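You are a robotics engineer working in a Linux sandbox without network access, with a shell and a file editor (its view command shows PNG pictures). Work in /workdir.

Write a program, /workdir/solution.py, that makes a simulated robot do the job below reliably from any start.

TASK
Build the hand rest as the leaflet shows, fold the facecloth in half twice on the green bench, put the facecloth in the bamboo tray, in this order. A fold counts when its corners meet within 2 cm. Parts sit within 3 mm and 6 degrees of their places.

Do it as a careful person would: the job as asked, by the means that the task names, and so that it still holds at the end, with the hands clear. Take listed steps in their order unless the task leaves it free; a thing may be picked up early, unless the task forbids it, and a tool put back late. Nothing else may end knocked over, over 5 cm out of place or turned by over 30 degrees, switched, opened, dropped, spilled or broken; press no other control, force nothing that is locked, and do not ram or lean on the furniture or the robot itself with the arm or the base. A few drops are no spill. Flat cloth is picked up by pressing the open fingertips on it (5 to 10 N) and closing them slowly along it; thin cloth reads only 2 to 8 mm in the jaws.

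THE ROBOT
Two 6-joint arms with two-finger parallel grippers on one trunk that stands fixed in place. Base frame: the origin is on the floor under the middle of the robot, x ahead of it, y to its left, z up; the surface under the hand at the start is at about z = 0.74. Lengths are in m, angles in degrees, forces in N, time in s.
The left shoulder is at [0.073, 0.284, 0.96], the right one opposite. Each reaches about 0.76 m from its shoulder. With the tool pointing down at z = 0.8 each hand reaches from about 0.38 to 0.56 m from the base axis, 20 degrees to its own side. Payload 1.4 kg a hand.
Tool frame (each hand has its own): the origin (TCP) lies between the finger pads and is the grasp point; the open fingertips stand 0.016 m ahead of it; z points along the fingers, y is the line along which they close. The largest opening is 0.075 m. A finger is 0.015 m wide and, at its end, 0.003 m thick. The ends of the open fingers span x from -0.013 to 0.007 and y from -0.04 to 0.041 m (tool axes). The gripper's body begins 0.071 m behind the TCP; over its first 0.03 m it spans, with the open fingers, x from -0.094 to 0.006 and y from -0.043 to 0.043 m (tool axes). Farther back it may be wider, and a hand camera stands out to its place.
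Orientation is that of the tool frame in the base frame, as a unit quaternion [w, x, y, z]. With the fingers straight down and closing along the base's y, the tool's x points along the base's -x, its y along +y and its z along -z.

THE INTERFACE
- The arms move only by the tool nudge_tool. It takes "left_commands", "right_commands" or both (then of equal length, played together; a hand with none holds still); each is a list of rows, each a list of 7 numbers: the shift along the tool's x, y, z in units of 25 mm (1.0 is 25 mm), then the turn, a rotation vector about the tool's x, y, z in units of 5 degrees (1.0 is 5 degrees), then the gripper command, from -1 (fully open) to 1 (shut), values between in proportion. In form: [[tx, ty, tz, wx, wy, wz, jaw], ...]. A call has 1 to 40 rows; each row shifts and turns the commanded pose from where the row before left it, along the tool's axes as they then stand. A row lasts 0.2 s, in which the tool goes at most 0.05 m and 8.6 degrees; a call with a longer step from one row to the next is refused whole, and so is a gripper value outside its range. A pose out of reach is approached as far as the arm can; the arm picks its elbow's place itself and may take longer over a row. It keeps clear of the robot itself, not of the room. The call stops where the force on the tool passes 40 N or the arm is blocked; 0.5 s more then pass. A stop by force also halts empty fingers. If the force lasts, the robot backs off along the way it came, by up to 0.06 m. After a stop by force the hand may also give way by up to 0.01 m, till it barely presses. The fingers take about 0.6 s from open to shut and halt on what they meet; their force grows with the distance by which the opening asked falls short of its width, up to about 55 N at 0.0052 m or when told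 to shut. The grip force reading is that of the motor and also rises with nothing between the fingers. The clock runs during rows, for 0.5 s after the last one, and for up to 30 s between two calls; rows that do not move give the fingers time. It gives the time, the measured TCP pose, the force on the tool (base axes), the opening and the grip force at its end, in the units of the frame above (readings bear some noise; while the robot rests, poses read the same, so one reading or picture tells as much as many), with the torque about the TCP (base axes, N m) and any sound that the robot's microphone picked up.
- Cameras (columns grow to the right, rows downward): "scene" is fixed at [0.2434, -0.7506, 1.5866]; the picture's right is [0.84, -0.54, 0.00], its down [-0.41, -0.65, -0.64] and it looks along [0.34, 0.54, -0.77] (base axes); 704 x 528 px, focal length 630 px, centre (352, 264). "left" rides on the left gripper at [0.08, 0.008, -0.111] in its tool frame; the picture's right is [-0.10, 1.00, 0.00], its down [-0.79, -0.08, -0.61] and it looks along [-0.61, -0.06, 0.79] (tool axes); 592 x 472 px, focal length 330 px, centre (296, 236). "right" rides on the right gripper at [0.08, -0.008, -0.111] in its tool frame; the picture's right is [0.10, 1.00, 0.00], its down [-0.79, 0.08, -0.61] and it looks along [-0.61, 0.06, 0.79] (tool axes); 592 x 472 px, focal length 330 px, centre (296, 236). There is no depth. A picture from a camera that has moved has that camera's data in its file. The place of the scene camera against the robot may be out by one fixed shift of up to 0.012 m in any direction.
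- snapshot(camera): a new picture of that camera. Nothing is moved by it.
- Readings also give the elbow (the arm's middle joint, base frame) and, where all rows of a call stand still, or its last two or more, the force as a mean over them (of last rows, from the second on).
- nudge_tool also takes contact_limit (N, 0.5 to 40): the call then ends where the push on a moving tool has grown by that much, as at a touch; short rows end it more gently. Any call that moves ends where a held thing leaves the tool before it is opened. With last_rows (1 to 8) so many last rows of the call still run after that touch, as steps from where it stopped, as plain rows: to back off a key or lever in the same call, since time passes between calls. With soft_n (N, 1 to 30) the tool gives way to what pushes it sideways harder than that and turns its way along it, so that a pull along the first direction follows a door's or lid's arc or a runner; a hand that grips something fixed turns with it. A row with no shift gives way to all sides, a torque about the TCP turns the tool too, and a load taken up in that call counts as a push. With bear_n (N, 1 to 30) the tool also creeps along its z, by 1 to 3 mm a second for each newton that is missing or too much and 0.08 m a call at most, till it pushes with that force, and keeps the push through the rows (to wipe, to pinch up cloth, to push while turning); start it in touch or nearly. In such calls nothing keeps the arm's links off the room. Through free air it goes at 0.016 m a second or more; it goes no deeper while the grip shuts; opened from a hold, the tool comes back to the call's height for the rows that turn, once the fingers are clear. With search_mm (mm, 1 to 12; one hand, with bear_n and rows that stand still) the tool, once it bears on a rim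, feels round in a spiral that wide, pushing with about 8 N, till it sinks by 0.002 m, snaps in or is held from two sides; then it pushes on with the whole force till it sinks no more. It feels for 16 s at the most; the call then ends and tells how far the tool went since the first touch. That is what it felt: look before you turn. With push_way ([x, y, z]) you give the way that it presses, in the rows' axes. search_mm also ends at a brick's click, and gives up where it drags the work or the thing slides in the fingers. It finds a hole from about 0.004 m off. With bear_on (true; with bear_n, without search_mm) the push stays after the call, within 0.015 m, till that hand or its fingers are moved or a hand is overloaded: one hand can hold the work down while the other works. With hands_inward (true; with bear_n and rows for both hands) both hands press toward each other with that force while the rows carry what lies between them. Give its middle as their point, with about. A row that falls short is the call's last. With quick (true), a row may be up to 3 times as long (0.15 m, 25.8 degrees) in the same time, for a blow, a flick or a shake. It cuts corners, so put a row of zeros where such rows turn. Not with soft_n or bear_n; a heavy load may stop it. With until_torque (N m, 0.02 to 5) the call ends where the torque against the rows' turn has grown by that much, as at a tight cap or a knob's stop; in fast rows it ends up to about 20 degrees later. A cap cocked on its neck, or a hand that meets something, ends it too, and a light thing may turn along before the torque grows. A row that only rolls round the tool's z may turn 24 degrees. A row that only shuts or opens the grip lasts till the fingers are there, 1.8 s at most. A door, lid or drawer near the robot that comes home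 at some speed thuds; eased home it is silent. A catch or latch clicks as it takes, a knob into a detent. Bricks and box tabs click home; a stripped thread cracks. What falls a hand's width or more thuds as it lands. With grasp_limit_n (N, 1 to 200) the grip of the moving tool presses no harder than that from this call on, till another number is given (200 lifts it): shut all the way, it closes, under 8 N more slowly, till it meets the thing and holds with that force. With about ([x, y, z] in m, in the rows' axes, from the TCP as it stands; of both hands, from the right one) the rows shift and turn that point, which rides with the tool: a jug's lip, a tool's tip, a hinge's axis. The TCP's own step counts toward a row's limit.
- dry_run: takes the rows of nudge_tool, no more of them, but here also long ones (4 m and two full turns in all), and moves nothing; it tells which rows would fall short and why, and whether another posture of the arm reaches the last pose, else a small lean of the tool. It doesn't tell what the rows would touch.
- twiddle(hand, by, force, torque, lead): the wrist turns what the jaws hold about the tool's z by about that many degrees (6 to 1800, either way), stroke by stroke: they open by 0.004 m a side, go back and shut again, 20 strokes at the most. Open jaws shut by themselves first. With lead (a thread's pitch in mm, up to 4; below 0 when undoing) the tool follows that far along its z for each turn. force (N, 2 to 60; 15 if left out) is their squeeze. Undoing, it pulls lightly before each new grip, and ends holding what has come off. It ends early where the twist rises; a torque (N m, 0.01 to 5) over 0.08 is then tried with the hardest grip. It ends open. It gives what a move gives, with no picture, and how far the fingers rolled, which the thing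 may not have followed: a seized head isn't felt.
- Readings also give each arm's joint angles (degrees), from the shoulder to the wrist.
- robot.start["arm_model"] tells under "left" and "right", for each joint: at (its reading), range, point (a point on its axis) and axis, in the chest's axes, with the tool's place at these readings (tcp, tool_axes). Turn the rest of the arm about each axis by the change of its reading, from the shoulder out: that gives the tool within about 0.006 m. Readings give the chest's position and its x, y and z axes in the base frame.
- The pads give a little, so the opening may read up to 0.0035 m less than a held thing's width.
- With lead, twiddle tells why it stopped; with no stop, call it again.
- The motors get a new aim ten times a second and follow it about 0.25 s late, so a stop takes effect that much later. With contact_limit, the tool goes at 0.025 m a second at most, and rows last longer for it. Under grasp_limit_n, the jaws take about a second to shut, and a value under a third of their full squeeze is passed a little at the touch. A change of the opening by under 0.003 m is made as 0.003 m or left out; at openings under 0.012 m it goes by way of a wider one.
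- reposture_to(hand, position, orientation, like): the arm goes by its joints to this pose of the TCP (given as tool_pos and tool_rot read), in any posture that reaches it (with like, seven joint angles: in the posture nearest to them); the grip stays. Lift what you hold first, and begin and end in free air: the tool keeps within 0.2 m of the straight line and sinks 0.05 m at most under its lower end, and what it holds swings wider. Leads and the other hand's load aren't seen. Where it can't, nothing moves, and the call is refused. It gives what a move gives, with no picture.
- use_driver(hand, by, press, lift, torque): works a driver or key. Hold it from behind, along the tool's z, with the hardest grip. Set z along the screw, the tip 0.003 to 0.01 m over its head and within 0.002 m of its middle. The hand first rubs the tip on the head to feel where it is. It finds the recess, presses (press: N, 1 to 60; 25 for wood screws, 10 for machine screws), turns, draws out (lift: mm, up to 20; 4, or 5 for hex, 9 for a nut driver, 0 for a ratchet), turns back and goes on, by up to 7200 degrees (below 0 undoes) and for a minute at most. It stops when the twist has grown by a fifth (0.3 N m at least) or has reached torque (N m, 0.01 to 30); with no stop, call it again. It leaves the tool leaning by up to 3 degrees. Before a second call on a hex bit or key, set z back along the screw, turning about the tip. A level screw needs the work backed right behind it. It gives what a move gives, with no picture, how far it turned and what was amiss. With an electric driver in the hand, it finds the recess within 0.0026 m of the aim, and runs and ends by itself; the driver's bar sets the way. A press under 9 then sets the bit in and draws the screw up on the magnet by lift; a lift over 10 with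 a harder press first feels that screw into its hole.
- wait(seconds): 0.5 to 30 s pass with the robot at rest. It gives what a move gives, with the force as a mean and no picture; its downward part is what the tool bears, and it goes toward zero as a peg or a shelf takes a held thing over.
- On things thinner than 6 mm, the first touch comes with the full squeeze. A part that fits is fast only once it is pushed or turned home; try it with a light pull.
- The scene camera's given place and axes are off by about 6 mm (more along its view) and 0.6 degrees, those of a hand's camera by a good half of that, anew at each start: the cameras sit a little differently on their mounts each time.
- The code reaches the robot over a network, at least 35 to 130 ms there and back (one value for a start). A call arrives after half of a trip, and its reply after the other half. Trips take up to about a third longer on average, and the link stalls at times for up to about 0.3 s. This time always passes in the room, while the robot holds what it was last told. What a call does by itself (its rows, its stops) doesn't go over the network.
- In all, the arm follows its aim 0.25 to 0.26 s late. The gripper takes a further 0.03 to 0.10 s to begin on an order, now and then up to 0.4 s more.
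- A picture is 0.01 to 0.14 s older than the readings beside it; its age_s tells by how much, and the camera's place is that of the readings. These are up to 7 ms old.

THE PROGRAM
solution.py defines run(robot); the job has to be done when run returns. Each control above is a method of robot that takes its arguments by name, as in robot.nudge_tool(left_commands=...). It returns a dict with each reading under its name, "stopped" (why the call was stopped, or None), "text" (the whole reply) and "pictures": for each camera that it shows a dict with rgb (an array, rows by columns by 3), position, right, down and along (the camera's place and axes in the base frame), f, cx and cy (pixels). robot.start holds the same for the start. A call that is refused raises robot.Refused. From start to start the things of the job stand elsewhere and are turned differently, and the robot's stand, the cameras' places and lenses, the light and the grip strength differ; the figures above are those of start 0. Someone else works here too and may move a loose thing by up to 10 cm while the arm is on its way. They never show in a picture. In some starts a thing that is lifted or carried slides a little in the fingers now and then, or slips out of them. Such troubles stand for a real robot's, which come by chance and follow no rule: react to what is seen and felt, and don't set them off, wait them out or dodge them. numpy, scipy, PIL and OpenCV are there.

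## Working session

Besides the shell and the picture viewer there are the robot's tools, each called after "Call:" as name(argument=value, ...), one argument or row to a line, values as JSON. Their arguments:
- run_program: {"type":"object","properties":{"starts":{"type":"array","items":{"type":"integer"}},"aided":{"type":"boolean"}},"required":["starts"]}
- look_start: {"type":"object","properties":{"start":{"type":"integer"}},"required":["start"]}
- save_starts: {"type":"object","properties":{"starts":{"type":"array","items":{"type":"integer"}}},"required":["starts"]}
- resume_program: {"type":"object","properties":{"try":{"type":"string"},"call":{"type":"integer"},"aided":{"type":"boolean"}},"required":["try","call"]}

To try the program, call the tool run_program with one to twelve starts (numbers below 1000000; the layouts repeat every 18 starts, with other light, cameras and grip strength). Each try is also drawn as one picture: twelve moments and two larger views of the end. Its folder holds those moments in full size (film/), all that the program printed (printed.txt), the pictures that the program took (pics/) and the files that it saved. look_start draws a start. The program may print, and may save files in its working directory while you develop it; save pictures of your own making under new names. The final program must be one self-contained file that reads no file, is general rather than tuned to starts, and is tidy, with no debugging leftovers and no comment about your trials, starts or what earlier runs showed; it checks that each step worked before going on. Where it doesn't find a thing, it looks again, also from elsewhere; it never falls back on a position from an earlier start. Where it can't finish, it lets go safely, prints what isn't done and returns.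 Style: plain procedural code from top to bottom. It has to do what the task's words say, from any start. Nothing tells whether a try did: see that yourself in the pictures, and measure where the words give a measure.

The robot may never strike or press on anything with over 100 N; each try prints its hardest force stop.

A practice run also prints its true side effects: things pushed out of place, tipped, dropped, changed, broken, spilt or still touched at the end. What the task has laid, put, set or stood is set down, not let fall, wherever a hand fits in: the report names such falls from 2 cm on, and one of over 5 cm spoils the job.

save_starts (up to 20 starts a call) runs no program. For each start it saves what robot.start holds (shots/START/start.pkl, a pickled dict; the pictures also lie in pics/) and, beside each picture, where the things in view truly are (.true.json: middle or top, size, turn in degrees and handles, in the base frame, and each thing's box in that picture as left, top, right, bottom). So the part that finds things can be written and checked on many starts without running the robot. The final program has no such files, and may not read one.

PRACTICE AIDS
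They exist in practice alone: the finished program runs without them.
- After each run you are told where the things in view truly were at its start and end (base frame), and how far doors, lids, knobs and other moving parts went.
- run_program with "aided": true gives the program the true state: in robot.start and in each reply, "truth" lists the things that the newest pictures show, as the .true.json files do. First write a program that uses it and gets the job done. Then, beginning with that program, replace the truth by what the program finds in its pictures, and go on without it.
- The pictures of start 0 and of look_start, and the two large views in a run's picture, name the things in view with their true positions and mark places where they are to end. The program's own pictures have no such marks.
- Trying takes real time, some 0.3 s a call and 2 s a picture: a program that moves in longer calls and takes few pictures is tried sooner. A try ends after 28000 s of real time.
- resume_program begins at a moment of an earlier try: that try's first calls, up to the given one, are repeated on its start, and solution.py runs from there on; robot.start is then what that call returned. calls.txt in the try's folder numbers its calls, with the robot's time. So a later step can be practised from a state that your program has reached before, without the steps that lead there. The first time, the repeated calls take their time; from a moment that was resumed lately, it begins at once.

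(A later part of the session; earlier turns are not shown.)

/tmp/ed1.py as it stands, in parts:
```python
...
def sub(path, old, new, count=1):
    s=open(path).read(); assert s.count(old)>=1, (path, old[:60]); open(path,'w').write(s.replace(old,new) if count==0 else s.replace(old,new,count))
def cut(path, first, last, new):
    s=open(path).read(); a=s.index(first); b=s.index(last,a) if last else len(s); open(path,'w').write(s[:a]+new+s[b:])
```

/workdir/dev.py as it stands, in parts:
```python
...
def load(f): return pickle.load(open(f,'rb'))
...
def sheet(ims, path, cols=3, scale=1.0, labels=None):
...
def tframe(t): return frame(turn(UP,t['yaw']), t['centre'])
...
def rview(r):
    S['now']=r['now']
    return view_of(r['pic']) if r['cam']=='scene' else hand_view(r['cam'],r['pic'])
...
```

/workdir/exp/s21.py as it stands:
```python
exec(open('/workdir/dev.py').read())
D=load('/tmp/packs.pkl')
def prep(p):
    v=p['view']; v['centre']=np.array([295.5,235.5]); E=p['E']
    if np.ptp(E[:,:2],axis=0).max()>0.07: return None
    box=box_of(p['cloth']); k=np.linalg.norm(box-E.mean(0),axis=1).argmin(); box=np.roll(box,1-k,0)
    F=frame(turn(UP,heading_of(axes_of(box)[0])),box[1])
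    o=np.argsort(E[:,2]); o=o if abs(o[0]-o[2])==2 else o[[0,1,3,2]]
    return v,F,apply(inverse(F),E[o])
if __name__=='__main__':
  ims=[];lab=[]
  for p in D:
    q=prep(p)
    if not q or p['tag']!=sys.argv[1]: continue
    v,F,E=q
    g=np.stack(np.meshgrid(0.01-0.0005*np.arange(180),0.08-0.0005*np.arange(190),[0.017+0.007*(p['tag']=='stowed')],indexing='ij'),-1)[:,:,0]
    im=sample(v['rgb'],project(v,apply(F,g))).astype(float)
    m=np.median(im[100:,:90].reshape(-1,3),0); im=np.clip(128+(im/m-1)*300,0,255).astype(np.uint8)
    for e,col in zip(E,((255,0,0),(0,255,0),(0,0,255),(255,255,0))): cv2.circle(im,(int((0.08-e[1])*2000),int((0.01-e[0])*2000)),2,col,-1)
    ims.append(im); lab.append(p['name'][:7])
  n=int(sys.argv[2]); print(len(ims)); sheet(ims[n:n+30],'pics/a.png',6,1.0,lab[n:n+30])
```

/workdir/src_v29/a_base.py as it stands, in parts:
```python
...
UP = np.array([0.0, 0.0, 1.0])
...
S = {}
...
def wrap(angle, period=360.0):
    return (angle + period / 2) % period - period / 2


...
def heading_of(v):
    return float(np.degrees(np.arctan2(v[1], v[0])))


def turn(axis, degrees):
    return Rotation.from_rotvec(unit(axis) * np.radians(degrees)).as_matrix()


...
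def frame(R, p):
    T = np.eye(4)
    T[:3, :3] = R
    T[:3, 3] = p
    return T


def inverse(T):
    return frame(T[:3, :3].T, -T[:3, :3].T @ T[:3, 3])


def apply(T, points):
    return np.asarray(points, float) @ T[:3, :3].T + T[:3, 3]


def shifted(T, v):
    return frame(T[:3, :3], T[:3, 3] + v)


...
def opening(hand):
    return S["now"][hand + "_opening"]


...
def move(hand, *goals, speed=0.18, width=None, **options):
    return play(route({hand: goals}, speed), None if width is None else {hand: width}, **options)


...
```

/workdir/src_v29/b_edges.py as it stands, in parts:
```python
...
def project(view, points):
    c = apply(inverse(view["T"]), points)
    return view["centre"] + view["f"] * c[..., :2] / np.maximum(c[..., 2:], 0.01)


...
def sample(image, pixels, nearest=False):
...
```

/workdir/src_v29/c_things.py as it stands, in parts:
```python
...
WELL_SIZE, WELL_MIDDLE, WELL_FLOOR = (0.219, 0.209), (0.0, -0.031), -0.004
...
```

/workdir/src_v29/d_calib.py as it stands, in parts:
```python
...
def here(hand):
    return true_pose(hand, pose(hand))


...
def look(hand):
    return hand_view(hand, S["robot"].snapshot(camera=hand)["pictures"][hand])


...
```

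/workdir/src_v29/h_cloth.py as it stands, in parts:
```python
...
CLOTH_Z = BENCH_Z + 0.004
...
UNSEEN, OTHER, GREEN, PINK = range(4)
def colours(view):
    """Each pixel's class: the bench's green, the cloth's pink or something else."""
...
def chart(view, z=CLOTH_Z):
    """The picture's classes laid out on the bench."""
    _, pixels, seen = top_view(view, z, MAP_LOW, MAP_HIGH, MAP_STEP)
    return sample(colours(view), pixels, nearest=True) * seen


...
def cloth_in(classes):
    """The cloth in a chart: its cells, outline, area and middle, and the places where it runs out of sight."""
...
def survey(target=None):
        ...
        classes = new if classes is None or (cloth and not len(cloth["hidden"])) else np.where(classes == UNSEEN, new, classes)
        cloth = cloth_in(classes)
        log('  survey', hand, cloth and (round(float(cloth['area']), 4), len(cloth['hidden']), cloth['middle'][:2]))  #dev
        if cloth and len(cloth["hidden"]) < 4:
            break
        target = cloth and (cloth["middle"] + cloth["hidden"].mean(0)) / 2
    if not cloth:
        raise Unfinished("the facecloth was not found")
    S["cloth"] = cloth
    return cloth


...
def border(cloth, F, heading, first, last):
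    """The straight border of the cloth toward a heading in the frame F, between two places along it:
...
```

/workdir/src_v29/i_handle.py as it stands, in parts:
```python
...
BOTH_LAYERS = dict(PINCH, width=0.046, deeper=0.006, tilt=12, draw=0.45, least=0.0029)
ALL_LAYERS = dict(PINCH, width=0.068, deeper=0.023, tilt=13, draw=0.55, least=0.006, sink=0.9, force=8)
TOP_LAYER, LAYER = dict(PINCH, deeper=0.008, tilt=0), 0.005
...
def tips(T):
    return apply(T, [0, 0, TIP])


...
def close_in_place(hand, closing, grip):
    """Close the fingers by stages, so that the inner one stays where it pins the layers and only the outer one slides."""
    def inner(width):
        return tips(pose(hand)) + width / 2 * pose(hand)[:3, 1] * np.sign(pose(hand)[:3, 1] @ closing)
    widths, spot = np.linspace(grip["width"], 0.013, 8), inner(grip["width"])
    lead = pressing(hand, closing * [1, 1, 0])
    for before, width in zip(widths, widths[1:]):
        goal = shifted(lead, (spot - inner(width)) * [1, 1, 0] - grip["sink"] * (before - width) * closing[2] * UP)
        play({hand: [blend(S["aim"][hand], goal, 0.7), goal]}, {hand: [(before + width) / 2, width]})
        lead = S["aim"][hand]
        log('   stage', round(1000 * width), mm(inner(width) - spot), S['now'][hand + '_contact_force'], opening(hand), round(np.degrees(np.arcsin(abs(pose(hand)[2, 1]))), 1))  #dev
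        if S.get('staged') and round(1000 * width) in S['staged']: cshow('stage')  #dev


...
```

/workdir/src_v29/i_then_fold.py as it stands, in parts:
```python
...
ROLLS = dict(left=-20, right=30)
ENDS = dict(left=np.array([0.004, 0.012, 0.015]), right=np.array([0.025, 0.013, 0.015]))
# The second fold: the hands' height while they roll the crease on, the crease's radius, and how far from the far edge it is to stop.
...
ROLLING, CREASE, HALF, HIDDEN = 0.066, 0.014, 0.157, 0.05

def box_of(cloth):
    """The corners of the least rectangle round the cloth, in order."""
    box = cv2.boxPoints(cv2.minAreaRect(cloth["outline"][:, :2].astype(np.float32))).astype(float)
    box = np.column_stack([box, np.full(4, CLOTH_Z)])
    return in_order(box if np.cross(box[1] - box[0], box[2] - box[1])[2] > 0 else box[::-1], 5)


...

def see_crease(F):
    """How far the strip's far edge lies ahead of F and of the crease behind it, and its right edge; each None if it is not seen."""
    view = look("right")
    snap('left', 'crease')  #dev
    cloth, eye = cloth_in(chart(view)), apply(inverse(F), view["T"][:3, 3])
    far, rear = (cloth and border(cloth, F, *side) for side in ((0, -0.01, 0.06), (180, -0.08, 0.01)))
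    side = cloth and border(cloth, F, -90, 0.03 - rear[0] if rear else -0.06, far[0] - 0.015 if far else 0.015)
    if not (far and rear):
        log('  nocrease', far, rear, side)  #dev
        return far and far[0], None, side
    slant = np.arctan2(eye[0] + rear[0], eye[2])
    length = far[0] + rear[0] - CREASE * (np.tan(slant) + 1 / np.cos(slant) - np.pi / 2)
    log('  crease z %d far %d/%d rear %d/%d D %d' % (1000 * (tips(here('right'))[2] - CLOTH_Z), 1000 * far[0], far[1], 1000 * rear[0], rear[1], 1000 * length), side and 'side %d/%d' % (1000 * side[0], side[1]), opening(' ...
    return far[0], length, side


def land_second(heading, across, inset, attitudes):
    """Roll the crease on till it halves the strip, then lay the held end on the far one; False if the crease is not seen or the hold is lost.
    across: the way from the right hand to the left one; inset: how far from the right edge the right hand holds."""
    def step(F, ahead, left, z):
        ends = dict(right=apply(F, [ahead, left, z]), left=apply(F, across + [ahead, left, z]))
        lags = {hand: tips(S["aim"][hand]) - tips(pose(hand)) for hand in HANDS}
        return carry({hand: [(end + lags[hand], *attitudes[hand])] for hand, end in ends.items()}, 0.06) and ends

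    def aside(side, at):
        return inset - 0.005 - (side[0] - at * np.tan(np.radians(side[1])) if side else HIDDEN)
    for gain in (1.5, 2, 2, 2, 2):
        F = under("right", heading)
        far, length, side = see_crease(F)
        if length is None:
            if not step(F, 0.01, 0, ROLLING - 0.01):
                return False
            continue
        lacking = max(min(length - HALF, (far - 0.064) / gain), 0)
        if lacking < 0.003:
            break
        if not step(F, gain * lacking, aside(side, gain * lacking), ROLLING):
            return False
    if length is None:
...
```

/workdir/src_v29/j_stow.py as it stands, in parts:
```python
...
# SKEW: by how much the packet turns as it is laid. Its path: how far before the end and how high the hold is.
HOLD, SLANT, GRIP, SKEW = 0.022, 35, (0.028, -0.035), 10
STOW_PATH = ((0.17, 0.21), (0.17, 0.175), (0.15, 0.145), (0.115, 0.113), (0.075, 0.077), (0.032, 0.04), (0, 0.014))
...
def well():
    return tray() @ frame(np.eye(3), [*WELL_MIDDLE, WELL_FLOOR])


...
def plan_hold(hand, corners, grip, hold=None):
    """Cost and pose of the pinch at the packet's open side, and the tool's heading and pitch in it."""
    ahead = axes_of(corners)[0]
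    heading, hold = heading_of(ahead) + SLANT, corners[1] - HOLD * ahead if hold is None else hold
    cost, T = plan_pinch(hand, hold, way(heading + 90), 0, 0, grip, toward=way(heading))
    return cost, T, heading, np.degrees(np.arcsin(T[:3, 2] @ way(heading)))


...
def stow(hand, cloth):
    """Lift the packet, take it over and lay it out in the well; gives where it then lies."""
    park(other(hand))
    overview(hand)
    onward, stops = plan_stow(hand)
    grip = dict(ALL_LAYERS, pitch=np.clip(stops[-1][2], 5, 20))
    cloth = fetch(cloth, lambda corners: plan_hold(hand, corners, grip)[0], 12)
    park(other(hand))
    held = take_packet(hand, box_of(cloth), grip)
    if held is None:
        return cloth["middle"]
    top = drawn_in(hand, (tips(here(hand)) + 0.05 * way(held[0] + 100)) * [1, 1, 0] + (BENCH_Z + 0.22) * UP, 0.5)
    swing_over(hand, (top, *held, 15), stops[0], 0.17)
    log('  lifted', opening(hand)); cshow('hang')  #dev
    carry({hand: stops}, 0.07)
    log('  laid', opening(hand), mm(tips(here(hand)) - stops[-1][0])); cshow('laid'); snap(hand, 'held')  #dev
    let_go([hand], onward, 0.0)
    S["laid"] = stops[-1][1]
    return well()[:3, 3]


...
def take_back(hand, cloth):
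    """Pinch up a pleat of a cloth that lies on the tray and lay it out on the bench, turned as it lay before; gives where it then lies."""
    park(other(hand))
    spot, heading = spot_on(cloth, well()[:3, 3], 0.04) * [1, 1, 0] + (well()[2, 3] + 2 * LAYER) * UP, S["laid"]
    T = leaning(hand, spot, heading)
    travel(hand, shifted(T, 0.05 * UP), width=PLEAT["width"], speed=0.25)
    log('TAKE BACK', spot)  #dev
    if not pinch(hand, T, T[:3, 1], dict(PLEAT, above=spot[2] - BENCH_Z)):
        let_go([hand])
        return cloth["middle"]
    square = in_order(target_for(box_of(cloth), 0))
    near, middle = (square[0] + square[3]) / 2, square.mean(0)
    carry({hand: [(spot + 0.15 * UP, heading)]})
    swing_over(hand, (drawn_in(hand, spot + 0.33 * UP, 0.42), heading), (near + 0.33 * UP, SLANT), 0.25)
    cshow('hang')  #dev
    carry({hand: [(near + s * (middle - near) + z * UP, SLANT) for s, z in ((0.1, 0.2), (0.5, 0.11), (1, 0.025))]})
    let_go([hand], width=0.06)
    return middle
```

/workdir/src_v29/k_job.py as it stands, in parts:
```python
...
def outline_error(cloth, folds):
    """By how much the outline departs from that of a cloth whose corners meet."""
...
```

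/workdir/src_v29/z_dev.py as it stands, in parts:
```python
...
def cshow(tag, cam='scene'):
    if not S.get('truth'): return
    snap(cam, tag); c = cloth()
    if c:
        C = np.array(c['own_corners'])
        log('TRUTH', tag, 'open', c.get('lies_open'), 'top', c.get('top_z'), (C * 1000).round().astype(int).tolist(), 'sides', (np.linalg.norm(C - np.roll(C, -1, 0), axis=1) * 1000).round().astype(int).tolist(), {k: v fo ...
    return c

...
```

View /workdir/pics/a.png

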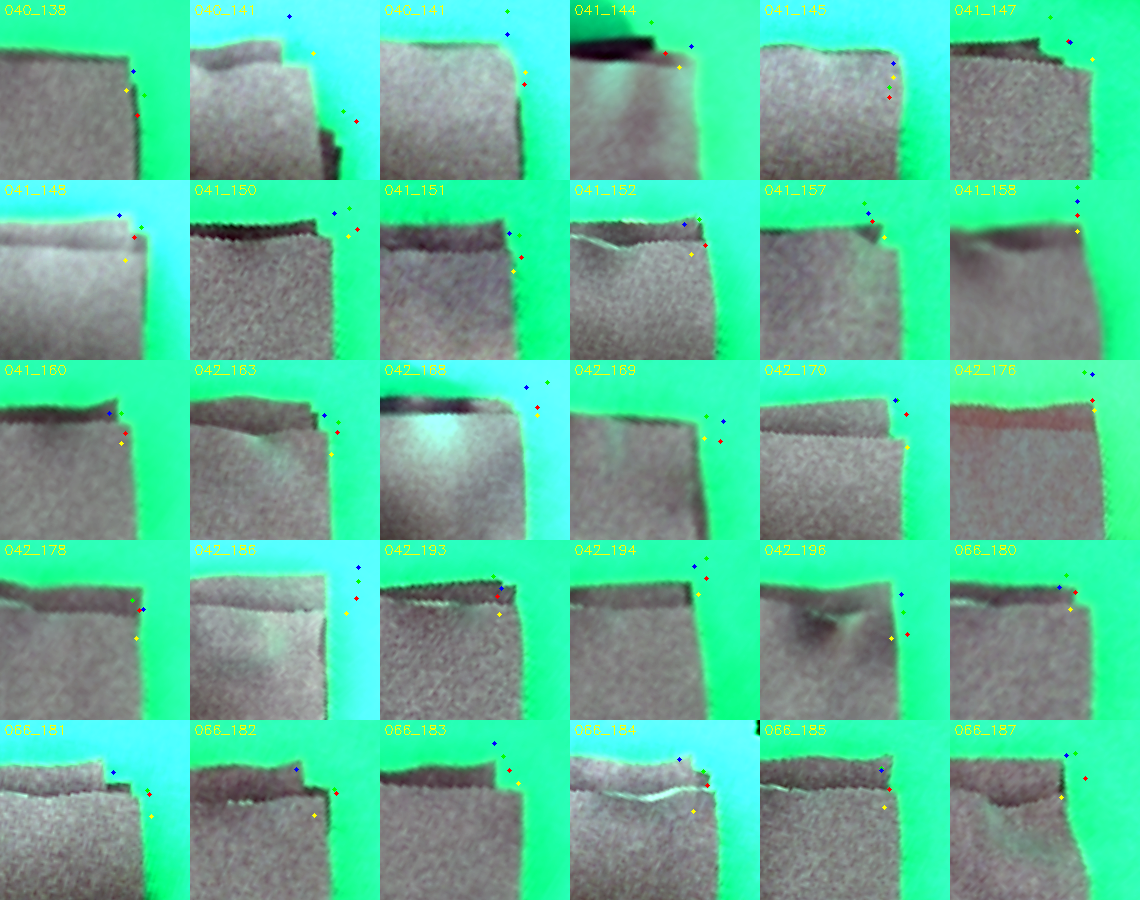

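```bash
cd /workdir && cat > exp/s22.py <<'EOF'
__name__='x'
exec(open('/workdir/exp/s21.py').read())
def stagger(view, F, z):
    xs, ys = np.arange(-0.05, 0.012, 0.001), np.arange(-0.012, 0.07, 0.001)
    pixels = project(view, apply(F, np.stack(np.meshgrid(xs, ys, [z], indexing="ij"), -1)[:, :, 0]))
    pink = ndimage.binary_closing(np.pad(sample(colours(view), pixels, nearest=True) == PINK, 3, "edge"), iterations=2)[3:-3, 3:-3]
    step = np.gradient(np.log(sample(view["smooth"], pixels).sum(-1)), axis=0) * ndimage.binary_erosion(pink, iterations=P['er'], border_value=1)
    first = int(np.median(pink[5:20].argmax(1)))
    front = len(xs) - pink[::-1].argmax(0)
    columns = np.arange(first + 3, min(first + P['w'], len(ys)))
    rows = np.arange(12, len(xs))[:, None]
    scores = np.array([ndimage.map_coordinates(step, [rows + slope * (columns - first), 0 * rows + columns], order=1) for slope in (-0.2, -0.1, 0, 0.1, 0.2)])
    scores = np.abs(ndimage.uniform_filter1d(scores, 9, axis=2)).mean(2).max(0)
    noise = np.median(scores[:10])
    strong = (scores > max(P['k'] * noise, P['share'] * scores.max())) & (scores == ndimage.maximum_filter1d(scores, 5))
    far = np.median(front[first + P['a']:first + P['b']])
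    if not strong.any():
        return np.zeros(2), scores.max() / noise
    edge = 12 + strong.argmax()
    sides = np.where(pink.any(1), pink.argmax(1), first)
    top = np.median(sides[edge - 9:edge - 2])
    beyond_ = np.median(sides[edge + 2:max(int(far) - 1, edge + 3)])
    far = np.median(front[int(beyond_) + P['a']:int(beyond_) + P['b']])
    eye = apply(inverse(F), view["T"][:3, 3]) - [0, 0, z]
    return 0.001 * np.array([far - edge, beyond_ - top]) - P['h'] * eye[:2] / eye[2], scores.max() / noise
S.update(built={}, loose=[]); part_boxes=lambda: []
def test(tags, show=False):
    R=[]
    for p in D:
        q=prep(p)
        if not q or p['tag'] not in tags: continue
        v,F,E=q; E=E*1000
        d,snr=stagger(v,F,0.017+0.007*(p['tag']=='stowed')); d=d*1000
        t3=(E[2]-E[3])[:2]; s=(E[1]-E[3])[:2]; sides=np.linalg.norm((E-np.roll(E,1,0))[:,:2],axis=1).max()
        R.append([*d,*t3,*s,sides,snr,1000*outline_error(p['cloth'],2)])
        if show: print(p['name'],'(%3d %3d) %2d | T3-T (%3d %3d) S-T (%3d %3d) sides %2d snr %2d out %d'%(*d,np.hypot(*d),*t3,*s,sides,snr,R[-1][-1]))
    return np.array(R)
log=lambda *a: None
mm=lambda x:x
P=dict(er=3,w=33,k=2.5,share=0.4,a=3,b=14,h=0.005)
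if len(sys.argv)>1: test(sys.argv[1].split(','),True)
EOF
python3 exp/s22.py folded,stowed
```

```text
039_121 fold (  6   5)  8 | T3-T ( 14   4) S-T (  3  -2) sides 14 snr  7 out 0
039_122 fold (  7  -1)  8 | T3-T ( 11  -3) S-T ( 12   0) sides 12 snr 11 out -3
039_122 fold ( 13  -1) 13 | T3-T ( 15  -2) S-T ( 13  -4) sides 16 snr  7 out -2
040_126 fold ( 11   0) 11 | T3-T (  9   3) S-T ( 12  16) sides 17 snr  4 out 1
040_126 fold ( 11   7) 13 | T3-T ( 14   6) S-T (  4  -7) sides 16 snr  3 out -2
040_126 fold (  9  -1)  9 | T3-T ( 13  -7) S-T (  2  -3) sides 15 snr  4 out -3
040_127 fold (  7   2)  8 | T3-T (  6  14) S-T (  8   1) sides 16 snr 11 out 1
040_127 fold (  0   0)  0 | T3-T (  5   1) S-T (-18   4) sides 31 snr  1 out -1
040_128 fold ( 15   3) 15 | T3-T ( 15   6) S-T ( 12   0) sides 18 snr  7 out 0
040_130 fold ( 18   5) 19 | T3-T ( 17   3) S-T (  3  -4) sides 18 snr  3 out -3
040_130 fold ( 11   2) 11 | T3-T ( 14   4) S-T ( 10  -9) sides 15 snr  4 out -3
040_130 stow (  9  12) 16 | T3-T ( -8 -16) S-T (-51 -20) sides 45 snr 11 out 14
040_131 fold (  0   0)  0 | T3-T ( 11   5) S-T ( 12   2) sides 12 snr  1 out 27
040_133 fold (  8   1)  8 | T3-T (  6   3) S-T (  6   5) sides 15 snr 15 out -1
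040_135 fold ( 13   0) 13 | T3-T (  9   6) S-T (  5  -4) sides 12 snr 12 out -5
040_135 fold (  9   0)  9 | T3-T (  8  -2) S-T (  6  -8) sides 11 snr 13 out -4
040_135 stow (  0   0)  0 | T3-T (  7   3) S-T ( -3   0) sides 19 snr  2 out 7
040_136 fold ( 10  -1) 10 | T3-T ( 10  -1) S-T (  0  -3) sides 16 snr  6 out 0
040_136 fold ( 10   1) 10 | T3-T ( 12   0) S-T ( 21   6) sides 33 snr  3 out -1
040_136 fold (  6  -1)  6 | T3-T (  4  11) S-T (  9  -2) sides 23 snr 12 out -3
040_137 fold (  8  -1)  8 | T3-T ( 10   0) S-T ( 11 -20) sides 23 snr  4 out -3
040_138 fold (  0   0)  0 | T3-T ( 10   6) S-T ( 13  16) sides 33 snr  1 out 8
040_138 fold (  7   0)  7 | T3-T (  9  -3) S-T ( -2  -9) sides 13 snr  8 out -3
040_141 fold ( 11   4) 12 | T3-T ( 18  12) S-T (-29 -15) sides 54 snr  3 out 6
040_141 fold (  6   5)  8 | T3-T ( 19   9) S-T ( 30   9) sides 37 snr  5 out -1
041_144 fold ( 10  -3) 11 | T3-T ( 10  -6) S-T ( 22  14) sides 23 snr 12 out 3
041_145 fold (  9   0)  9 | T3-T (  7   0) S-T ( -4   1) sides 12 snr  5 out -1
041_145 stow (  0   0)  0 | T3-T ( -3 -33) S-T ( 17  -3) sides 36 snr  1 out 9
041_145 stow (  0   0)  0 | T3-T ( -3 -33) S-T ( 17  -3) sides 36 snr  1 out 9
041_145 stow (  0   0)  0 | T3-T ( -3 -33) S-T ( 17  -3) sides 36 snr  1 out 10
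041_145 stow (  0   0)  0 | T3-T ( -3 -33) S-T ( 17  -3) sides 36 snr  1 out 10
041_147 fold (  6   1)  6 | T3-T (  8  10) S-T ( 21  21) sides 16 snr  8 out 0
041_147 stow (  0   0)  0 | T3-T (-11 -22) S-T (-33   4) sides 65 snr  1 out 30
041_148 fold ( 19   0) 19 | T3-T ( 22   3) S-T ( 16  -7) sides 22 snr  3 out -5
041_148 stow (  0   0)  0 | T3-T (-29 -18) S-T (-49  59) sides 80 snr  1 out 37
041_150 fold (  8   6) 10 | T3-T ( 11   7) S-T ( 14   0) sides 13 snr 14 out -3
041_150 stow (  0   0)  0 | T3-T ( 21 -12) S-T ( 41   0) sides 39 snr  1 out 8
041_151 fold ( 19   0) 19 | T3-T ( 18   2) S-T ( 18  -3) sides 19 snr  3 out 0
041_151 stow (  0   0)  0 | T3-T ( 20  18) S-T ( 19  18) sides 27 snr  1 out -2
041_152 fold ( 14   1) 14 | T3-T ( 15   3) S-T ( 17  -3) sides 15 snr 11 out -5
041_157 fold ( 14   4) 14 | T3-T ( 12   8) S-T ( 17  10) sides 14 snr  4 out -1
041_157 stow (  8   9) 12 | T3-T (  5  11) S-T (  4  13) sides 24 snr 15 out 0
041_158 fold ( 17   1) 17 | T3-T ( 15   0) S-T ( 22   0) sides 15 snr  2 out -5
041_160 fold ( 13   4) 14 | T3-T ( 14   6) S-T ( 14   0) sides 16 snr 13 out -4
042_163 fold ( 15   3) 15 | T3-T ( 19   3) S-T ( 15  -3) sides 19 snr  2 out -5
042_168 fold ( 11   1) 11 | T3-T ( 14   5) S-T ( 16  -4) sides 15 snr  6 out -6
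042_169 fold (  9  -1)  9 | T3-T (  8  -9) S-T ( 11  -1) sides 14 snr  6 out 0
042_170 fold (  0   0)  0 | T3-T ( 23   6) S-T ( 23   5) sides 24 snr  1 out -4
042_176 fold ( 17   2) 17 | T3-T ( 17   1) S-T ( 18   5) sides 18 snr  5 out -3
042_178 fold ( 20  -3) 20 | T3-T ( 14  -3) S-T ( 19   1) sides 15 snr  3 out -4
042_186 fold ( 21  -2) 21 | T3-T ( 22  -5) S-T ( 16  -5) sides 23 snr  5 out -3
042_193 fold ( 15   0) 15 | T3-T ( 12   0) S-T ( 18   3) sides 13 snr  9 out -4
042_194 fold ( 17   0) 17 | T3-T ( 13   2) S-T ( 18  -3) sides 14 snr  8 out -3
042_196 fold (  0   0)  0 | T3-T ( 22  -4) S-T ( 13  -5) sides 22 snr  1 out -5
066_180 fold ( 13   4) 13 | T3-T ( 11   5) S-T ( 17   2) sides 12 snr  7 out -4
066_180 stow ( 14   6) 16 | T3-T ( 14   8) S-T (  5  12) sides 16 snr  6 out 0
066_180 stow ( 14   7) 16 | T3-T ( 14   9) S-T (  5  12) sides 16 snr  6 out -1
066_181 fold (  8   3)  9 | T3-T ( 22  19) S-T ( 13   2) sides 29 snr  5 out -1
066_181 stow (  4   2)  5 | T3-T ( 21  28) S-T ( 14  19) sides 35 snr  7 out 9
066_182 fold ( 11   1) 11 | T3-T ( 23   8) S-T ( 13 -10) sides 24 snr  2 out -2
066_182 stow (  0   0)  0 | T3-T ( 26  19) S-T ( 14  11) sides 32 snr  1 out 5
066_183 fold ( 16   8) 18 | T3-T ( 19  12) S-T ( 13   7) sides 23 snr  6 out -2
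066_183 stow ( 17  14) 22 | T3-T ( 18  21) S-T (  8  18) sides 28 snr  9 out 5
066_184 fold (  0   0)  0 | T3-T ( 26   6) S-T ( 20  -5) sides 26 snr  2 out -5
066_184 stow ( 21  10) 24 | T3-T ( 22  19) S-T ( 12  17) sides 29 snr  6 out 3
066_185 fold ( 18   1) 18 | T3-T ( 18   1) S-T ( 19   1) sides 18 snr  9 out -4
066_185 stow (  0   0)  0 | T3-T ( 21  11) S-T ( 18  21) sides 24 snr  1 out 6
066_187 fold (  0   0)  0 | T3-T ( 21  -2) S-T ( 22  -6) sides 21 snr  1 out -3
066_187 stow ( 24   5) 24 | T3-T (-21  -6) S-T (-22   0) sides 22 snr 13 out 3
066_188 fold ( 12   1) 12 | T3-T (  9   9) S-T ( 10  -1) sides 15 snr  7 out -5
066_188 stow ( 10  11) 15 | T3-T (-15 -15) S-T (-27   3) sides 21 snr  9 out -2
066_191 fold (  0   0)  0 | T3-T ( 11   6) S-T ( 39  22) sides 35 snr  2 out 5
066_191 fold (  0   0)  0 | T3-T ( 22  11) S-T ( 48  12) sides 48 snr  2 out 8
066_192 fold ( 15   2) 15 | T3-T ( 16   5) S-T ( 17   0) sides 17 snr 11 out -5
066_192 stow ( 13  14) 19 | T3-T ( 13  17) S-T (  8  24) sides 32 snr  8 out 1
066_194 fold ( 15  -2) 16 | T3-T ( 17  -7) S-T ( 17   1) sides 18 snr  8 out -2
```

```bash
cd /workdir && python3 - <<'EOF'
s=open('exp/s22.py').read()
a=s.index('def stagger'); b=s.index('S.update(built')
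new='''def stagger(view, F, z):
    xs, ys = np.arange(-0.07, 0.012, 0.001), np.arange(-0.012, 0.08, 0.001)
    pixels = project(view, apply(F, np.stack(np.meshgrid(xs, ys, [z], indexing="ij"), -1)[:, :, 0]))
    pink = ndimage.median_filter(sample(colours(view), pixels, nearest=True) == PINK, 3)
    step = np.gradient(np.log(sample(view["smooth"], pixels).sum(-1)), axis=0) * ndimage.binary_erosion(pink, iterations=P['er'], border_value=1)
    sides = np.where(pink.any(1), pink.argmax(1), len(ys))
    rows, columns = np.arange(len(xs))[:, None], np.arange(P['w0'], P['w'])
    first = np.median(sides[25:35])
    lines = np.array([ndimage.map_coordinates(step, [rows + slope * columns, 0 * rows + first + columns], order=1) for slope in (-0.2, -0.1, 0, 0.1, 0.2)])
    scores = np.abs(ndimage.uniform_filter1d(lines, P['u'], axis=2)).mean(2).max(0)
    noise = np.median(scores[:35])
    strong = (scores > max(P['k'] * noise, P['share'] * scores.max())) & (scores == ndimage.maximum_filter1d(scores, 5)) & (xs > -0.045)
    if not strong.any():
        return np.zeros(2), scores.max() / noise
    edge = strong.argmax()
    cells_ = np.argwhere(pink[:, :int(first) + 45])
    corner = cells_[(cells_ @ [1, -P['lean']]).argmax()]
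    top = np.median(sides[edge - P['t']:edge - 2])
    eye = apply(inverse(F), view["T"][:3, 3]) - [0, 0, z]
    return 0.001 * (corner - [edge, top] + [P['bx'], P['by']]) - P['h'] * eye[:2] / eye[2], scores.max() / noise
'''
s=s[:a]+new+s[b:]
s=s.replace("P=dict(er=3,w=33,k=2.5,share=0.4,a=3,b=14,h=0.005)","P=dict(er=3,w0=3,w=33,k=2.0,share=0.3,lean=0.4,t=9,h=0.005,u=9,bx=0,by=0)")
open('exp/s22.py','w').write(s)
EOF
cat > /tmp/tune.py <<'EOF'
import sys; sys.argv=sys.argv[:1]
exec(open('/workdir/exp/s22.py').read())
D=[p for p in D if p['tag']!='stowed' or p['name'][:3]=='066']
def score(show=False):
    R=test(('folded','fetched','stowed')); R=R[R[:,6]<40]
    R=R[~((R[:,2]<0)&(R[:,4]<0))]
    d=np.hypot(R[:,0],R[:,1]); t=np.hypot(R[:,2],R[:,3]); ts=np.where(R[:,4]>R[:,2],np.maximum(t,np.hypot(R[:,4],R[:,5])),t)
    e=np.where(d>ts,d-ts,np.where(d<t,d-t,0))
    if show: print('bias',e.mean().round(1),'big',np.sort(e).round()[[0,1,2,3,4,-3,-2,-1]],'x',np.median(R[:,0]-np.maximum(R[:,2],R[:,4])).round(1),'y',np.median(R[:,1]-R[:,3]).round(1))
    return np.minimum(np.abs(e),10).mean()
best=score(True); print(best)
for k,vs in dict(k=(1.5,1.75,2.5),share=(0.2,0.4),w=(25,40,50),lean=(0.25,0.6),t=(6,13),h=(0.003,0.007),u=(5,15),er=(2,4),bx=(1,2,3),by=(1,2,3,4)).items():
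    for v in vs:
        old=P[k]; P[k]=v; s=score()
        if s<best-0.02: best=s
        else: P[k]=old
print(P,score(True))
R=test(('folded',)); 
for r in R[np.argsort(np.hypot(R[:,0],R[:,1]))]: print('%d:%d'%(np.hypot(r[0],r[1]),r[6])+('!' if r[8]>0 else ''),end=' ')
EOF
python3 /tmp/tune.py
```

```text
bias -1.3 big [-13. -12.  -9.  -7.  -7.   5.   9.  15.] x -2.6 y 2.5
2.6180452428207017
bias -0.8 big [-21. -13.  -8.  -6.  -6.   3.   4.   7.] x -0.4 y 2.0
{'er': 2, 'w0': 3, 'w': 25, 'k': 2.0, 'share': 0.3, 'lean': 0.4, 't': 13, 'h': 0.007, 'u': 15, 'bx': 1, 'by': 0} 1.8275935711234892
0:31 0:37 0:54! 0:33 7:12 7:15 8:16! 8:15 8:33! 8:17! 9:12 10:13 10:15 10:23 10:23 10:11 11:16 11:12 11:14 13:14 13:12 14:12! 14:13 14:15 15:16 15:14 15:15 15:16 16:22 16:18 17:16 17:14 17:18! 18:15 18:15 18:13 18:18 18:17 18:18 19:18 19:19 21:19 21:21 21:23 22:15 22:26 22:48! 23:23 24:23! 24:22 25:24 26:24 29:29 31:16 43:35! 
```

```bash
cd /workdir && awk '/ drag /{p=1} /FIT 2/{if(p)print; p=0} p' runs/066_start191/log.txt | grep -v "TRUTH\|survey" | cut -c1-140; grep "strip" runs/066_start191/log.txt; python3 exp/m8.py 066 | cut -c1-330
```

```text
[ 515.7]   drag 0.12 0.19 [  6.2 104.3   0. ] [29, 28] inset [16.5] (np.float64(0.016060002081242274), np.float64(-0.5025857938481848))
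[ 515.7]   room 6 14
[ 521.5]   crease z 72 far 61/-32 rear 108/3 D 161 side -12/2 0.0051 0.0044
[ 524.0]   nocrease (np.float64(0.05712285336626033), np.float64(-42.489798289664876)) None (np.float64(0.012281881492211403), np.float64(-0
[ 528.6]   miss [([-1.2, -6.8, -2.4], 0.0045), ([0.1, 2.8, 1.0], 0.0051)]
[ 542.6] FIT 1 [157.3 169.    5.6] [25.] [162.5 172.5]
[ 542.6] FIT 1 [157.3 169.    5.6] [25.] [162.5 172.5]
[ 542.6] FIT 2 [157.3 169.    5.6] [25.] [162.5 172.5]
[ 754.3]   drag 0.15 0.167 [-7.3 82.4  0. ] [36, 31] inset [26.7] (np.float64(0.029425123811602612), np.float64(3.063362997347215))
[ 754.3]   room 6 15
[ 760.4]   crease z 74 far 97/4 rear 106/-2 D 195 side 14/7 0.0045 0.0058
[ 762.8]   nocrease (np.float64(0.06057366302917874), np.float64(3.6090205907631883)) None (np.float64(0.020585957366930467), np.float64(7.6
[ 764.4]   nocrease (np.float64(0.051853766859823285), np.float64(-6.398959210677787)) None (np.float64(0.019967448188091826), np.float64(6.
[ 766.4]   nocrease (np.float64(0.044513068783720015), np.float64(-6.398959210677787)) None (np.float64(0.01855886088027405), np.float64(4.9
[ 767.8]   nocrease (np.float64(0.03363408195249522), np.float64(-4.496911985339884)) None (np.float64(0.017554727374848547), np.float64(4.5
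[ 769.2]   room 21 8
[ 769.2]   room 21 10
[ 771.5]   room 24 10
[ 771.5]   room 24 10
[ 792.1] FIT 1 [174.9 148.4   7. ] [15.1] [177.6 157.4]
[ 792.1] FIT 1 [174.9 148.4   7. ] [15.1] [177.6 157.4]
[ 792.1] FIT 2 [174.9 148.4   7. ] [15.1] [177.6 157.4]
[ 395.6] strip [30 17  1] 301 [126.57   0.15]
[ 645.0] strip [30 17  1] 301 [126.57   0.15]
180 48@261 p:60 p:71 H:91 H:100 F1:53[13,16]@542 F2:28[14,23]@614 *:28
181 43@171 p:56 p:66 H:64 H**:99 F1:52[8,13]@450 F2:27[20,29]@514 s*:28
182 51@177 p:62 p:64 p:63 s:66 H:100 F1:51[14,17]@452 F2:28[25,27]@527 s*:27
183 45@223 p:59 p:61 p:60 *H:51 p:72 H:100 F1:51[12,14]@564 F2:28[22,24]@650 *:28
184 48@192 p:61 p:70 p:71 H:80 H:100 F1:53[15,16]@540 R2(2.5)(2.3):100@631 F1:53[9,13]@722 F2:28[32,33]@792 s:28
185 49@184 p:60 p:66 H:76 H:100 F1:52[12,13]@469 F2:28[18,20]@536 s*:28
187 50@175 p:60 p:60 s:57 s:68 H:89 H:100 F1:51[21,35]@498 R2(!40.0)(2.3)(!75.0)(!75.0):63@576 H:72 p:74 s:69 s:76 H:100 F1:53[21,22]@866 F2:28[23,25]@949 *:28
188 **:47 p:62 p:70 H:75 H:96 H:97 F1:52[9,41]@575 R2(!39.8)(4.3)(3.4):100@675 F1:52[19,25]@747 F2:28[20,25]@820 s:26
189 47@230 p:59 p:59 p:60 H:69 p:69 s:67 s:69 p:75 p:75 s:73 K(!39.8)(!40.0)(2.5)*:27@650 p:37 p:49 H:80 H:100 X the facecloth 
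191 *:48 p:57 p:71 H:76 H:96 F1:52[13,25]@476 F2:28[34,41]@542 sR4(3.6)(2.1):99@645 F1:52[9,14]@715 F2:30[33,51]@792 X the folds did 
192 *:48 p:62 p:73 H:79 H:100 F1:53[19,21]@485 F2:28[18,19]@571 *:28
194 48@214 p:62 H:100 F1:51[18,23]@389 F2:28[20,22]@455 *:28 R4(!74.9)(!74.9)(!74.9)(!74.9):32@597 R4(!74.9)(!74.9)(!74.9)(!74.9):32@617 R4(!74.9)(!74.9)(!74.9)(!74.9):32@637 p:33 s:32 s:34 H:52 H:100 X the facecloth 
```

```bash
cd /workdir && rm -f pics/a.png; python3 - <<'EOF'
exec(open('/workdir/dev.py').read())
ims=[];lab=[]
for f in sorted(glob.glob('/workdir/runs/066_start191/snap_*right_see_crease*')):
    r=load(f); im=r['pic']['rgb']; S.update(r['S']); v=rview(r)
    c=colours(v); o=im.copy(); o[c==UNSEEN]//=3
    cs,_=cv2.findContours((c==PINK).astype(np.uint8),cv2.RETR_LIST,cv2.CHAIN_APPROX_NONE); cv2.drawContours(o,cs,-1,(255,255,0),1)
    ims.append(o); lab.append(os.path.basename(f)[5:8]+' t%d'%r['now']['t'])
sheet([ims[k] for k in (0,1,2,3,5,6)],'pics/a.png',3,0.62,[lab[k] for k in (0,1,2,3,5,6)])
EOF
```

```text
(no output)
```

View /workdir/pics/a.png

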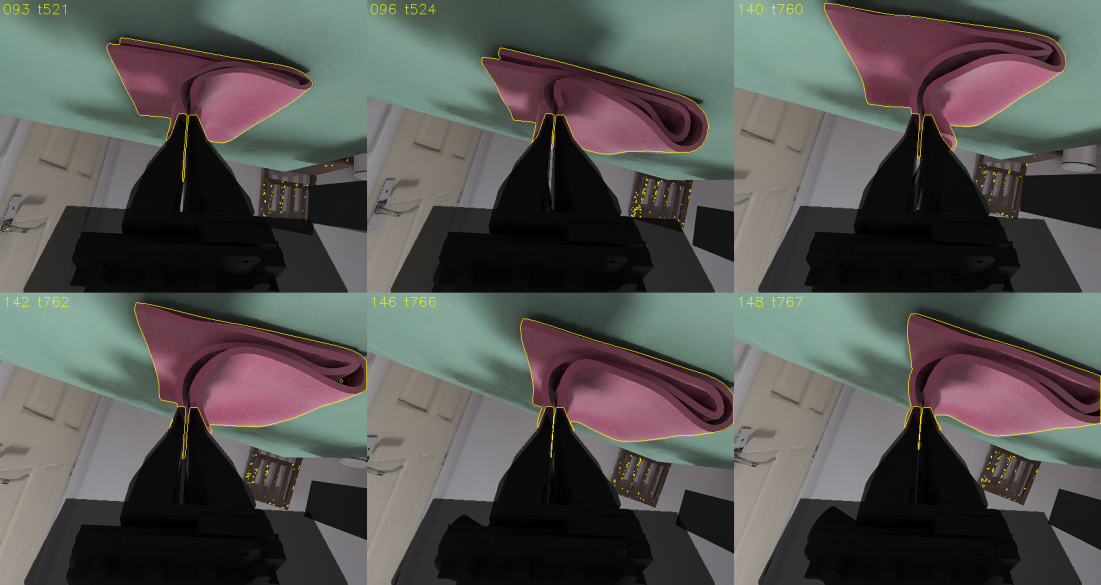

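```bash
cd /workdir && for d in runs/04[12]_start* runs/066_start*; do awk -v n=$(basename $d | sed 's/start//') '/ drag /{o=n} / crease z/{sub(/.*crease /,""); o=o " | " $2 " f" $4 " D" $8 " s" $10} /nocrease/{o=o " | no"} /FIT 2/{if(o!="")print o; o=""}' $d/log.txt; done | cut -c1-150
```

```text
041_144 | 69 f115/7 D197 s27/9 | 67 f65/9 D166 s23/9 | 35 f45/11 D162 s26/9
041_145 | 76 f98/2 D175 s29/-4 | 67 f71/0 D167 s28/-4 | 66 f64/-1 D163 s36/-4 | no
041_147 | 69 f91/5 D179 s36/0 | 65 f61/1 D166 s25/0 | no
041_148 | 72 f95/-3 D189 s21/-1 | 64 f65/-1 D170 s24/0 | no
041_150 | 69 f93/-2 D183 s25/0 | 64 f66/-1 D160 s30/0 | 37 f48/-1 D158 s28/0
041_151 | 71 f95/0 D182 s29/0 | 67 f62/1 D162 s32/0 | 37 f46/1 D158 s31/0
041_152 | 71 f112/-2 D185 s33/1 | 63 f73/-2 D167 s35/-2 | 59 f64/-2 D166 s33/-2 | no
041_157 | 69 f94/1 D176 s30/0 | 66 f65/2 D157 s28/-1 | 38 f45/1 D153 s29/0
041_158 | 68 f101/5 D180 s38/-4 | 66 f66/2 D165 s21/1 | no
041_160 | 71 f110/0 D185 s30/0 | 67 f64/0 D162 s25/0 | 38 f45/0 D156 s29/0
042_163 | 69 f104/1 D169 s34/0 | 61 f88/0 D166 s34/1 | 64 f70/0 D159 s35/1 | no
042_168 | 72 f103/2 D186 s25/3 | 61 f68/1 D162 s26/3 | no
042_169 | 74 f79/5 D171 s0.0042 | 64 f66/0 D160 s33/-1 | no
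042_170 | 72 f97/-1 D184 s33/-1 | 65 f66/-1 D168 s30/-1 | no
042_176 | 72 f74/4 D159 s36/1 | 36 f51/5 D154 s38/1
042_178 | 74 f105/1 D180 s0.0056 | 67 f66/-2 D161 s20/2 | 36 f46/0 D152 s32/2
042_186 | 74 f108/2 D182 s22/4 | 63 f74/2 D162 s23/3 | 64 f65/4 D160 s25/4 | no
042_193 | 74 f79/3 D157 s37/0 | 37 f58/2 D149 s34/0
042_194 | 73 f93/4 D170 s34/2 | 65 f70/3 D155 s36/3 | 37 f49/2 D146 s41/3
042_196 | 71 f97/2 D179 s35/0 | 65 f60/3 D153 s31/2 | 37 f41/1 D154 s39/0
066_180 | 65 f97/0 D181 s29/-1 | 65 f64/0 D160 s29/-1 | 38 f43/-3 D156 s29/-2
066_181 | 75 f120/2 D199 s29/0 | 61 f64/3 D170 s25/0 | no
066_182 | 72 f80/-8 D169 s34/-3 | 66 f65/-8 D168 s32/-3 | no
066_183 | 72 f94/-1 D182 s35/-2 | 66 f59/-2 D159 s25/-2 | no
066_184 | 67 f106/-2 D190 s38/-2 | 67 f61/-3 D168 s26/-2 | no
066_185 | 73 f110/1 D187 s27/1 | 62 f62/0 D160 s23/2 | no
066_187 | 79 f73/0 D163 s0.0039 | 68 f62/-2 D162 s24/-2 | 37 f44/-1 D157 s33/-2
066_188 | 67 f110/2 D192 s19/-1 | 65 f59/0 D167 s28/-3 | no
066_191 | 72 f61/-32 D161 s-12/2 | no
066_191 | 74 f97/4 D195 s14/7 | no | no | no | no
066_192 | 70 f99/0 D180 s40/0 | 67 f60/0 D157 s37/-1 | 38 f43/0 D155 s34/-1
066_194 | 69 f88/-2 D178 s27/1 | 67 f62/-2 D162 s21/2 | 35 f42/-2 D153 s25/0
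```

```bash
cd /workdir && for d in runs/066_start*; do echo $(basename $d | cut -c10-) $(grep -h "  fetch \|  stow \|seize right [0-9]* [-0-9]*$" $d/log.txt | sed 's/^\[[ 0-9.]*\] *//' | tr '\n' '|' | cut -c1-170); done; python3 - <<'EOF'
exec(open('/workdir/dev.py').read())
for d in sorted(glob.glob('/workdir/runs/066_start*')):
    fs=sorted(glob.glob(d+'/snap_*')); k=[i for i,f in enumerate(fs) if 'stowed' in f]
    if not k: continue
    r=load(fs[k[0]]); S.update(r['S']); S['now']=r['now']; c=S['cloth']
    G=frame(turn(UP,S['laid']+SKEW-SLANT),well()[:3,3]); o=apply(inverse(G),c['outline'])
    t=[q for q in r['truth'] if q['name']=='facecloth'][0]; tr=tframe([q for q in r['truth'] if q['name']=='bamboo tray' and 'centre' in q][0])
    W=tr@frame(np.eye(3),[*WELL_MIDDLE,0]); W=frame(W[:3,:3]@turn(UP,90*round(wrap(heading_of(G[:3,0])-heading_of(W[:3,0]))/90)),W[:3,3])
    print(d[-3:],'seen',(500*(o.max(0)+o.min(0)))[:2].round(),(1000*np.ptp(o,axis=0))[:2].round(),'true',(1000*apply(inverse(W),t['centre']))[:2].round(),(1000*apply(inverse(W),t['own_corners']).mean(0))[:2].round())
EOF
```

```text
180 stow right [483, 15, 64, 47] [-92. 25. 15.]|fetch 10|seize right 10 30|
181 stow right [49, 152, 291, 41] [-44. 10. 15.]|fetch 136|fetch 1|seize right 1 10|
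182 stow right [104, 410, 54, 41] [21. 10. 15.]|fetch 20|fetch 0|seize right 0 10|
183 stow right [498, 15, 59, 46] [-73. 25. 15.]|fetch 0|seize right 0 20|
184 stow right [49, 102, 370, 41] [-59. 10. 15.]|fetch 20|fetch 0|seize right 0 10|
185 stow right [49, 15, 458, 41] [88. 25. 15.]|fetch 20|fetch 5|seize right 5 25|
187 stow right [169, 15, 54, 346] [-18. 25. 15.]|fetch 10|seize right 10 30|
188 stow right [49, 15, 54, 451] [17. 25. 15.]|fetch 119|fetch 0|seize right 0 20|
189
191 fetch 551|fetch 16|
192 stow right [59, 127, 322, 41] [-64. 10. 15.]|fetch 5|seize right 5 15|
194 stow right [486, 15, 68, 61] [-71. 25. 15.]|fetch 5|seize right 5 25|fetch 30|fetch 30|fetch 30|
180 seen [-16.   7.] [190. 181.] true [-13.  -4.] [ 68. -53.]
181 seen [-15.  16.] [175. 176.] true [-11.   6.] [ 58. -59.]
182 seen [-2. 13.] [174. 164.] true [-8. 11.] [ 57. -58.]
183 seen [-15.  18.] [174. 176.] true [-9. 11.] [ 57. -58.]
184 seen [-23.  23.] [173. 168.] true [-15.  14.] [ 51. -55.]
185 seen [-16.   3.] [173. 168.] true [-19.   6.] [ 46. -63.]
187 seen [-20.  12.] [179. 168.] true [-15.  -3.] [ 58. -64.]
188 seen [-7. 24.] [167. 166.] true [-9. 13.] [ 57. -51.]
192 seen [-11.  25.] [165. 179.] true [-10.  11.] [ 61. -54.]
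194 seen [-22.  20.] [187. 172.] true [-10.  11.] [ 48. -57.]
```

```bash
cd /workdir && python3 - <<'EOF'
exec(open('/tmp/ed1.py').read())
H,I,F,J,K='src/h_cloth.py','src/i_handle.py','src/i_then_fold.py','src/j_stow.py','src/k_job.py'
sub(H,'''    S["cloth"] = cloth
    return cloth
''','''    S["cloth"] = cloth  #dev
    return dict(cloth, view=view)
''')
open(H,'a').write('''

def stagger(view, F):
    """How far the top layer's corner lies from that of the layer that shows beyond it; 0 if none does. F: a frame on the top layer
    at the outline's corner, with x outward along the open side and y inward. The top layer's edge is seen as a step in brightness."""
    pixels = project(view, apply(F, 0.001 * np.stack(np.meshgrid(np.arange(-70, 12), np.arange(-12, 80), [0], indexing="ij"), -1)[:, :, 0]))
    pink = ndimage.median_filter(sample(colours(view), pixels, nearest=True) == PINK, 3)
    steps = np.gradient(np.log(sample(view["smooth"], pixels).sum(-1)), axis=0) * ndimage.binary_erosion(pink, iterations=2, border_value=1)
    sides, rows, columns = pink.argmax(1), np.arange(len(pink))[:, None], np.arange(3, 25)
    side = int(np.median(sides[25:35]))
    lines = [ndimage.map_coordinates(steps, [rows + slope * columns, 0 * rows + side + columns], order=1) for slope in np.linspace(-0.2, 0.2, 5)]
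    scores = np.abs(ndimage.uniform_filter1d(lines, 15, axis=2)).mean(2).max(0)
    edges = np.flatnonzero((scores > max(2 * np.median(scores[:35]), 0.3 * scores.max())) & (scores == ndimage.maximum_filter1d(scores, 5)))
    edge = next((edge for edge in edges if edge > 25), None)
    if edge is None:
        return 0.0
    spots, eye = np.argwhere(pink[:, :side + 45]), apply(inverse(F), view["T"][:3, 3])
    gap = 0.001 * (spots[(spots @ [1, -0.4]).argmax()] - [edge - 1, np.median(sides[edge - 13:edge - 2])]) - 0.007 * eye[:2] / eye[2]
    S['gap'] = gap  #dev
    return np.linalg.norm(gap)
''')
sub(F,'''def box_of(cloth):
    """The corners of the least rectangle round the cloth, in order."""''','''def box_of(cloth, ahead=5):
    """The corners of the least rectangle round the cloth, in order."""''')
sub(F,'else box[::-1], 5)','else box[::-1], ahead)')
sub(F,'ENDS = dict(left=np.array([0.004, 0.012, 0.015]), right=np.array([0.025, 0.013, 0.015]))','ENDS = dict(left=np.array([0.006, 0.012, 0.015]), right=np.array([0.0265, 0.006, 0.015]))')
sub(F,'return inset - 0.005 - (side','return inset - 0.001 - (side')
cut(F,'def see_crease(F):','    return far[0], length, side','''def see_crease(F):
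    """How far the strip's far edge lies ahead of F (None if it is not seen) and of the crease behind it, and its right edge, if seen."""
    view = look("right")
    cloth, eye = cloth_in(chart(view)), apply(inverse(F), view["T"][:3, 3])
    near_side = cloth and border(cloth, F, -90, -0.04, 0.03)
    first = max(-0.01, 0.008 - near_side[0]) if near_side else -0.01
    far, rear = (cloth and border(cloth, F, *side) for side in ((0, first, first + 0.07), (180, -0.08, -first)))
    side = cloth and border(cloth, F, -90, 0.03 - rear[0] if rear else -0.06, far[0] - 0.015 if far else 0.015)
    if not (far and rear):
        log('  nocrease', far and round(1000 * far[0]), rear, side and 'side %d/%d' % (1000 * side[0], side[1]))  #dev
        return far and far[0], np.inf, side
    slant = np.arctan2(eye[0] + rear[0], eye[2])
    length = far[0] + rear[0] - CREASE * (np.tan(slant) + 1 / np.cos(slant) - np.pi / 2)
    log('  crease z %d far %d/%d rear %d/%d D %d' % (1000 * (tips(here('right'))[2] - CLOTH_Z), 1000 * far[0], far[1], 1000 * rear[0], rear[1], 1000 * length), side and 'side %d/%d' % (1000 * side[0], side[1]), opening('left'), opening('right'))  #dev
    return far[0], length, side''')
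sub(F,'''        if length is None:
            if not step''','''        if far is None:
            if not step''')
sub(F,'''    if length is None:
        return False''','''    if far is None:
        return False''')
sub(F,"False if the crease is not seen or the hold is lost.","False if that is not seen or the hold is lost.")
sub(I,'least=0.006, sink=0.9','least=0.0077, sink=0.9')
sub(I,'''    widths, spot = np.linspace(grip["width"], 0.013, 8), inner(grip["width"])''','''    widths, spot = np.linspace(grip["width"], 0.021, 7), inner(grip["width"])''')
sub(I,'''        if S.get('staged') and round(1000 * width) in S['staged']: cshow('stage')  #dev
''','''    move(hand, shifted(lead, 0.004 * closing * [1, 1, 0] - 0.002 * UP), speed=0.04)
''')
sub(J,'0.022, 35, (0.028, -0.035), 10','0.022, 35, (0.039, -0.043), 10')
sub(J,'plan_hold(hand, corners, grip)[0], 12)','plan_hold(hand, corners, grip)[0], 25)')
sub(J,'S["laid"] = stops[-1][1]','S["laid"] = stops[-1][1] + SKEW - SLANT')
sub(J,'''(well()[2, 3] + 2 * LAYER) * UP, S["laid"]''','''(well()[2, 3] + 2 * LAYER) * UP, S["laid"] + SLANT''')
EOF
grep -n 'S\["cloth"\]\|S\[.cloth.\]\|cloth=None' src/[a-y]*.py; cat /tmp/ed1.py; sed -n '/def see_crease/,/return far\[0\], length/p' src/i_then_fold.py | tail -3
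```

```text
src/f_reach.py:71:    if S["cloth"]:
src/f_reach.py:72:        boxes.append((frame(np.eye(3), S["cloth"]["middle"]), (0.36, 0.36, 0.07)))
src/h_cloth.py:126:    S["cloth"] = cloth  #dev
src/k_job.py:125:    S.update(loose=[], glimpsed=[], mistaken=[], built={}, bamboo={}, bench=0, cloth=None, laid=0.0)
import re
def sub(path, old, new, count=1):
    s=open(path).read(); assert s.count(old)>=1, (path, old[:60]); open(path,'w').write(s.replace(old,new) if count==0 else s.replace(old,new,count))
def cut(path, first, last, new):
    s=open(path).read(); a=s.index(first); b=s.index(last,a) if last else len(s); open(path,'w').write(s[:a]+new+s[b:])
    length = far[0] + rear[0] - CREASE * (np.tan(slant) + 1 / np.cos(slant) - np.pi / 2)
    log('  crease z %d far %d/%d rear %d/%d D %d' % (1000 * (tips(here('right'))[2] - CLOTH_Z), 1000 * far[0], far[1], 1000 * rear[0], rear[1], 1000 * length), side and 'side %d/%d' % (1000 * side[0], side[1]), opening('left'), opening('right'))  #dev
    return far[0], length, side    return far[0], length, side
```

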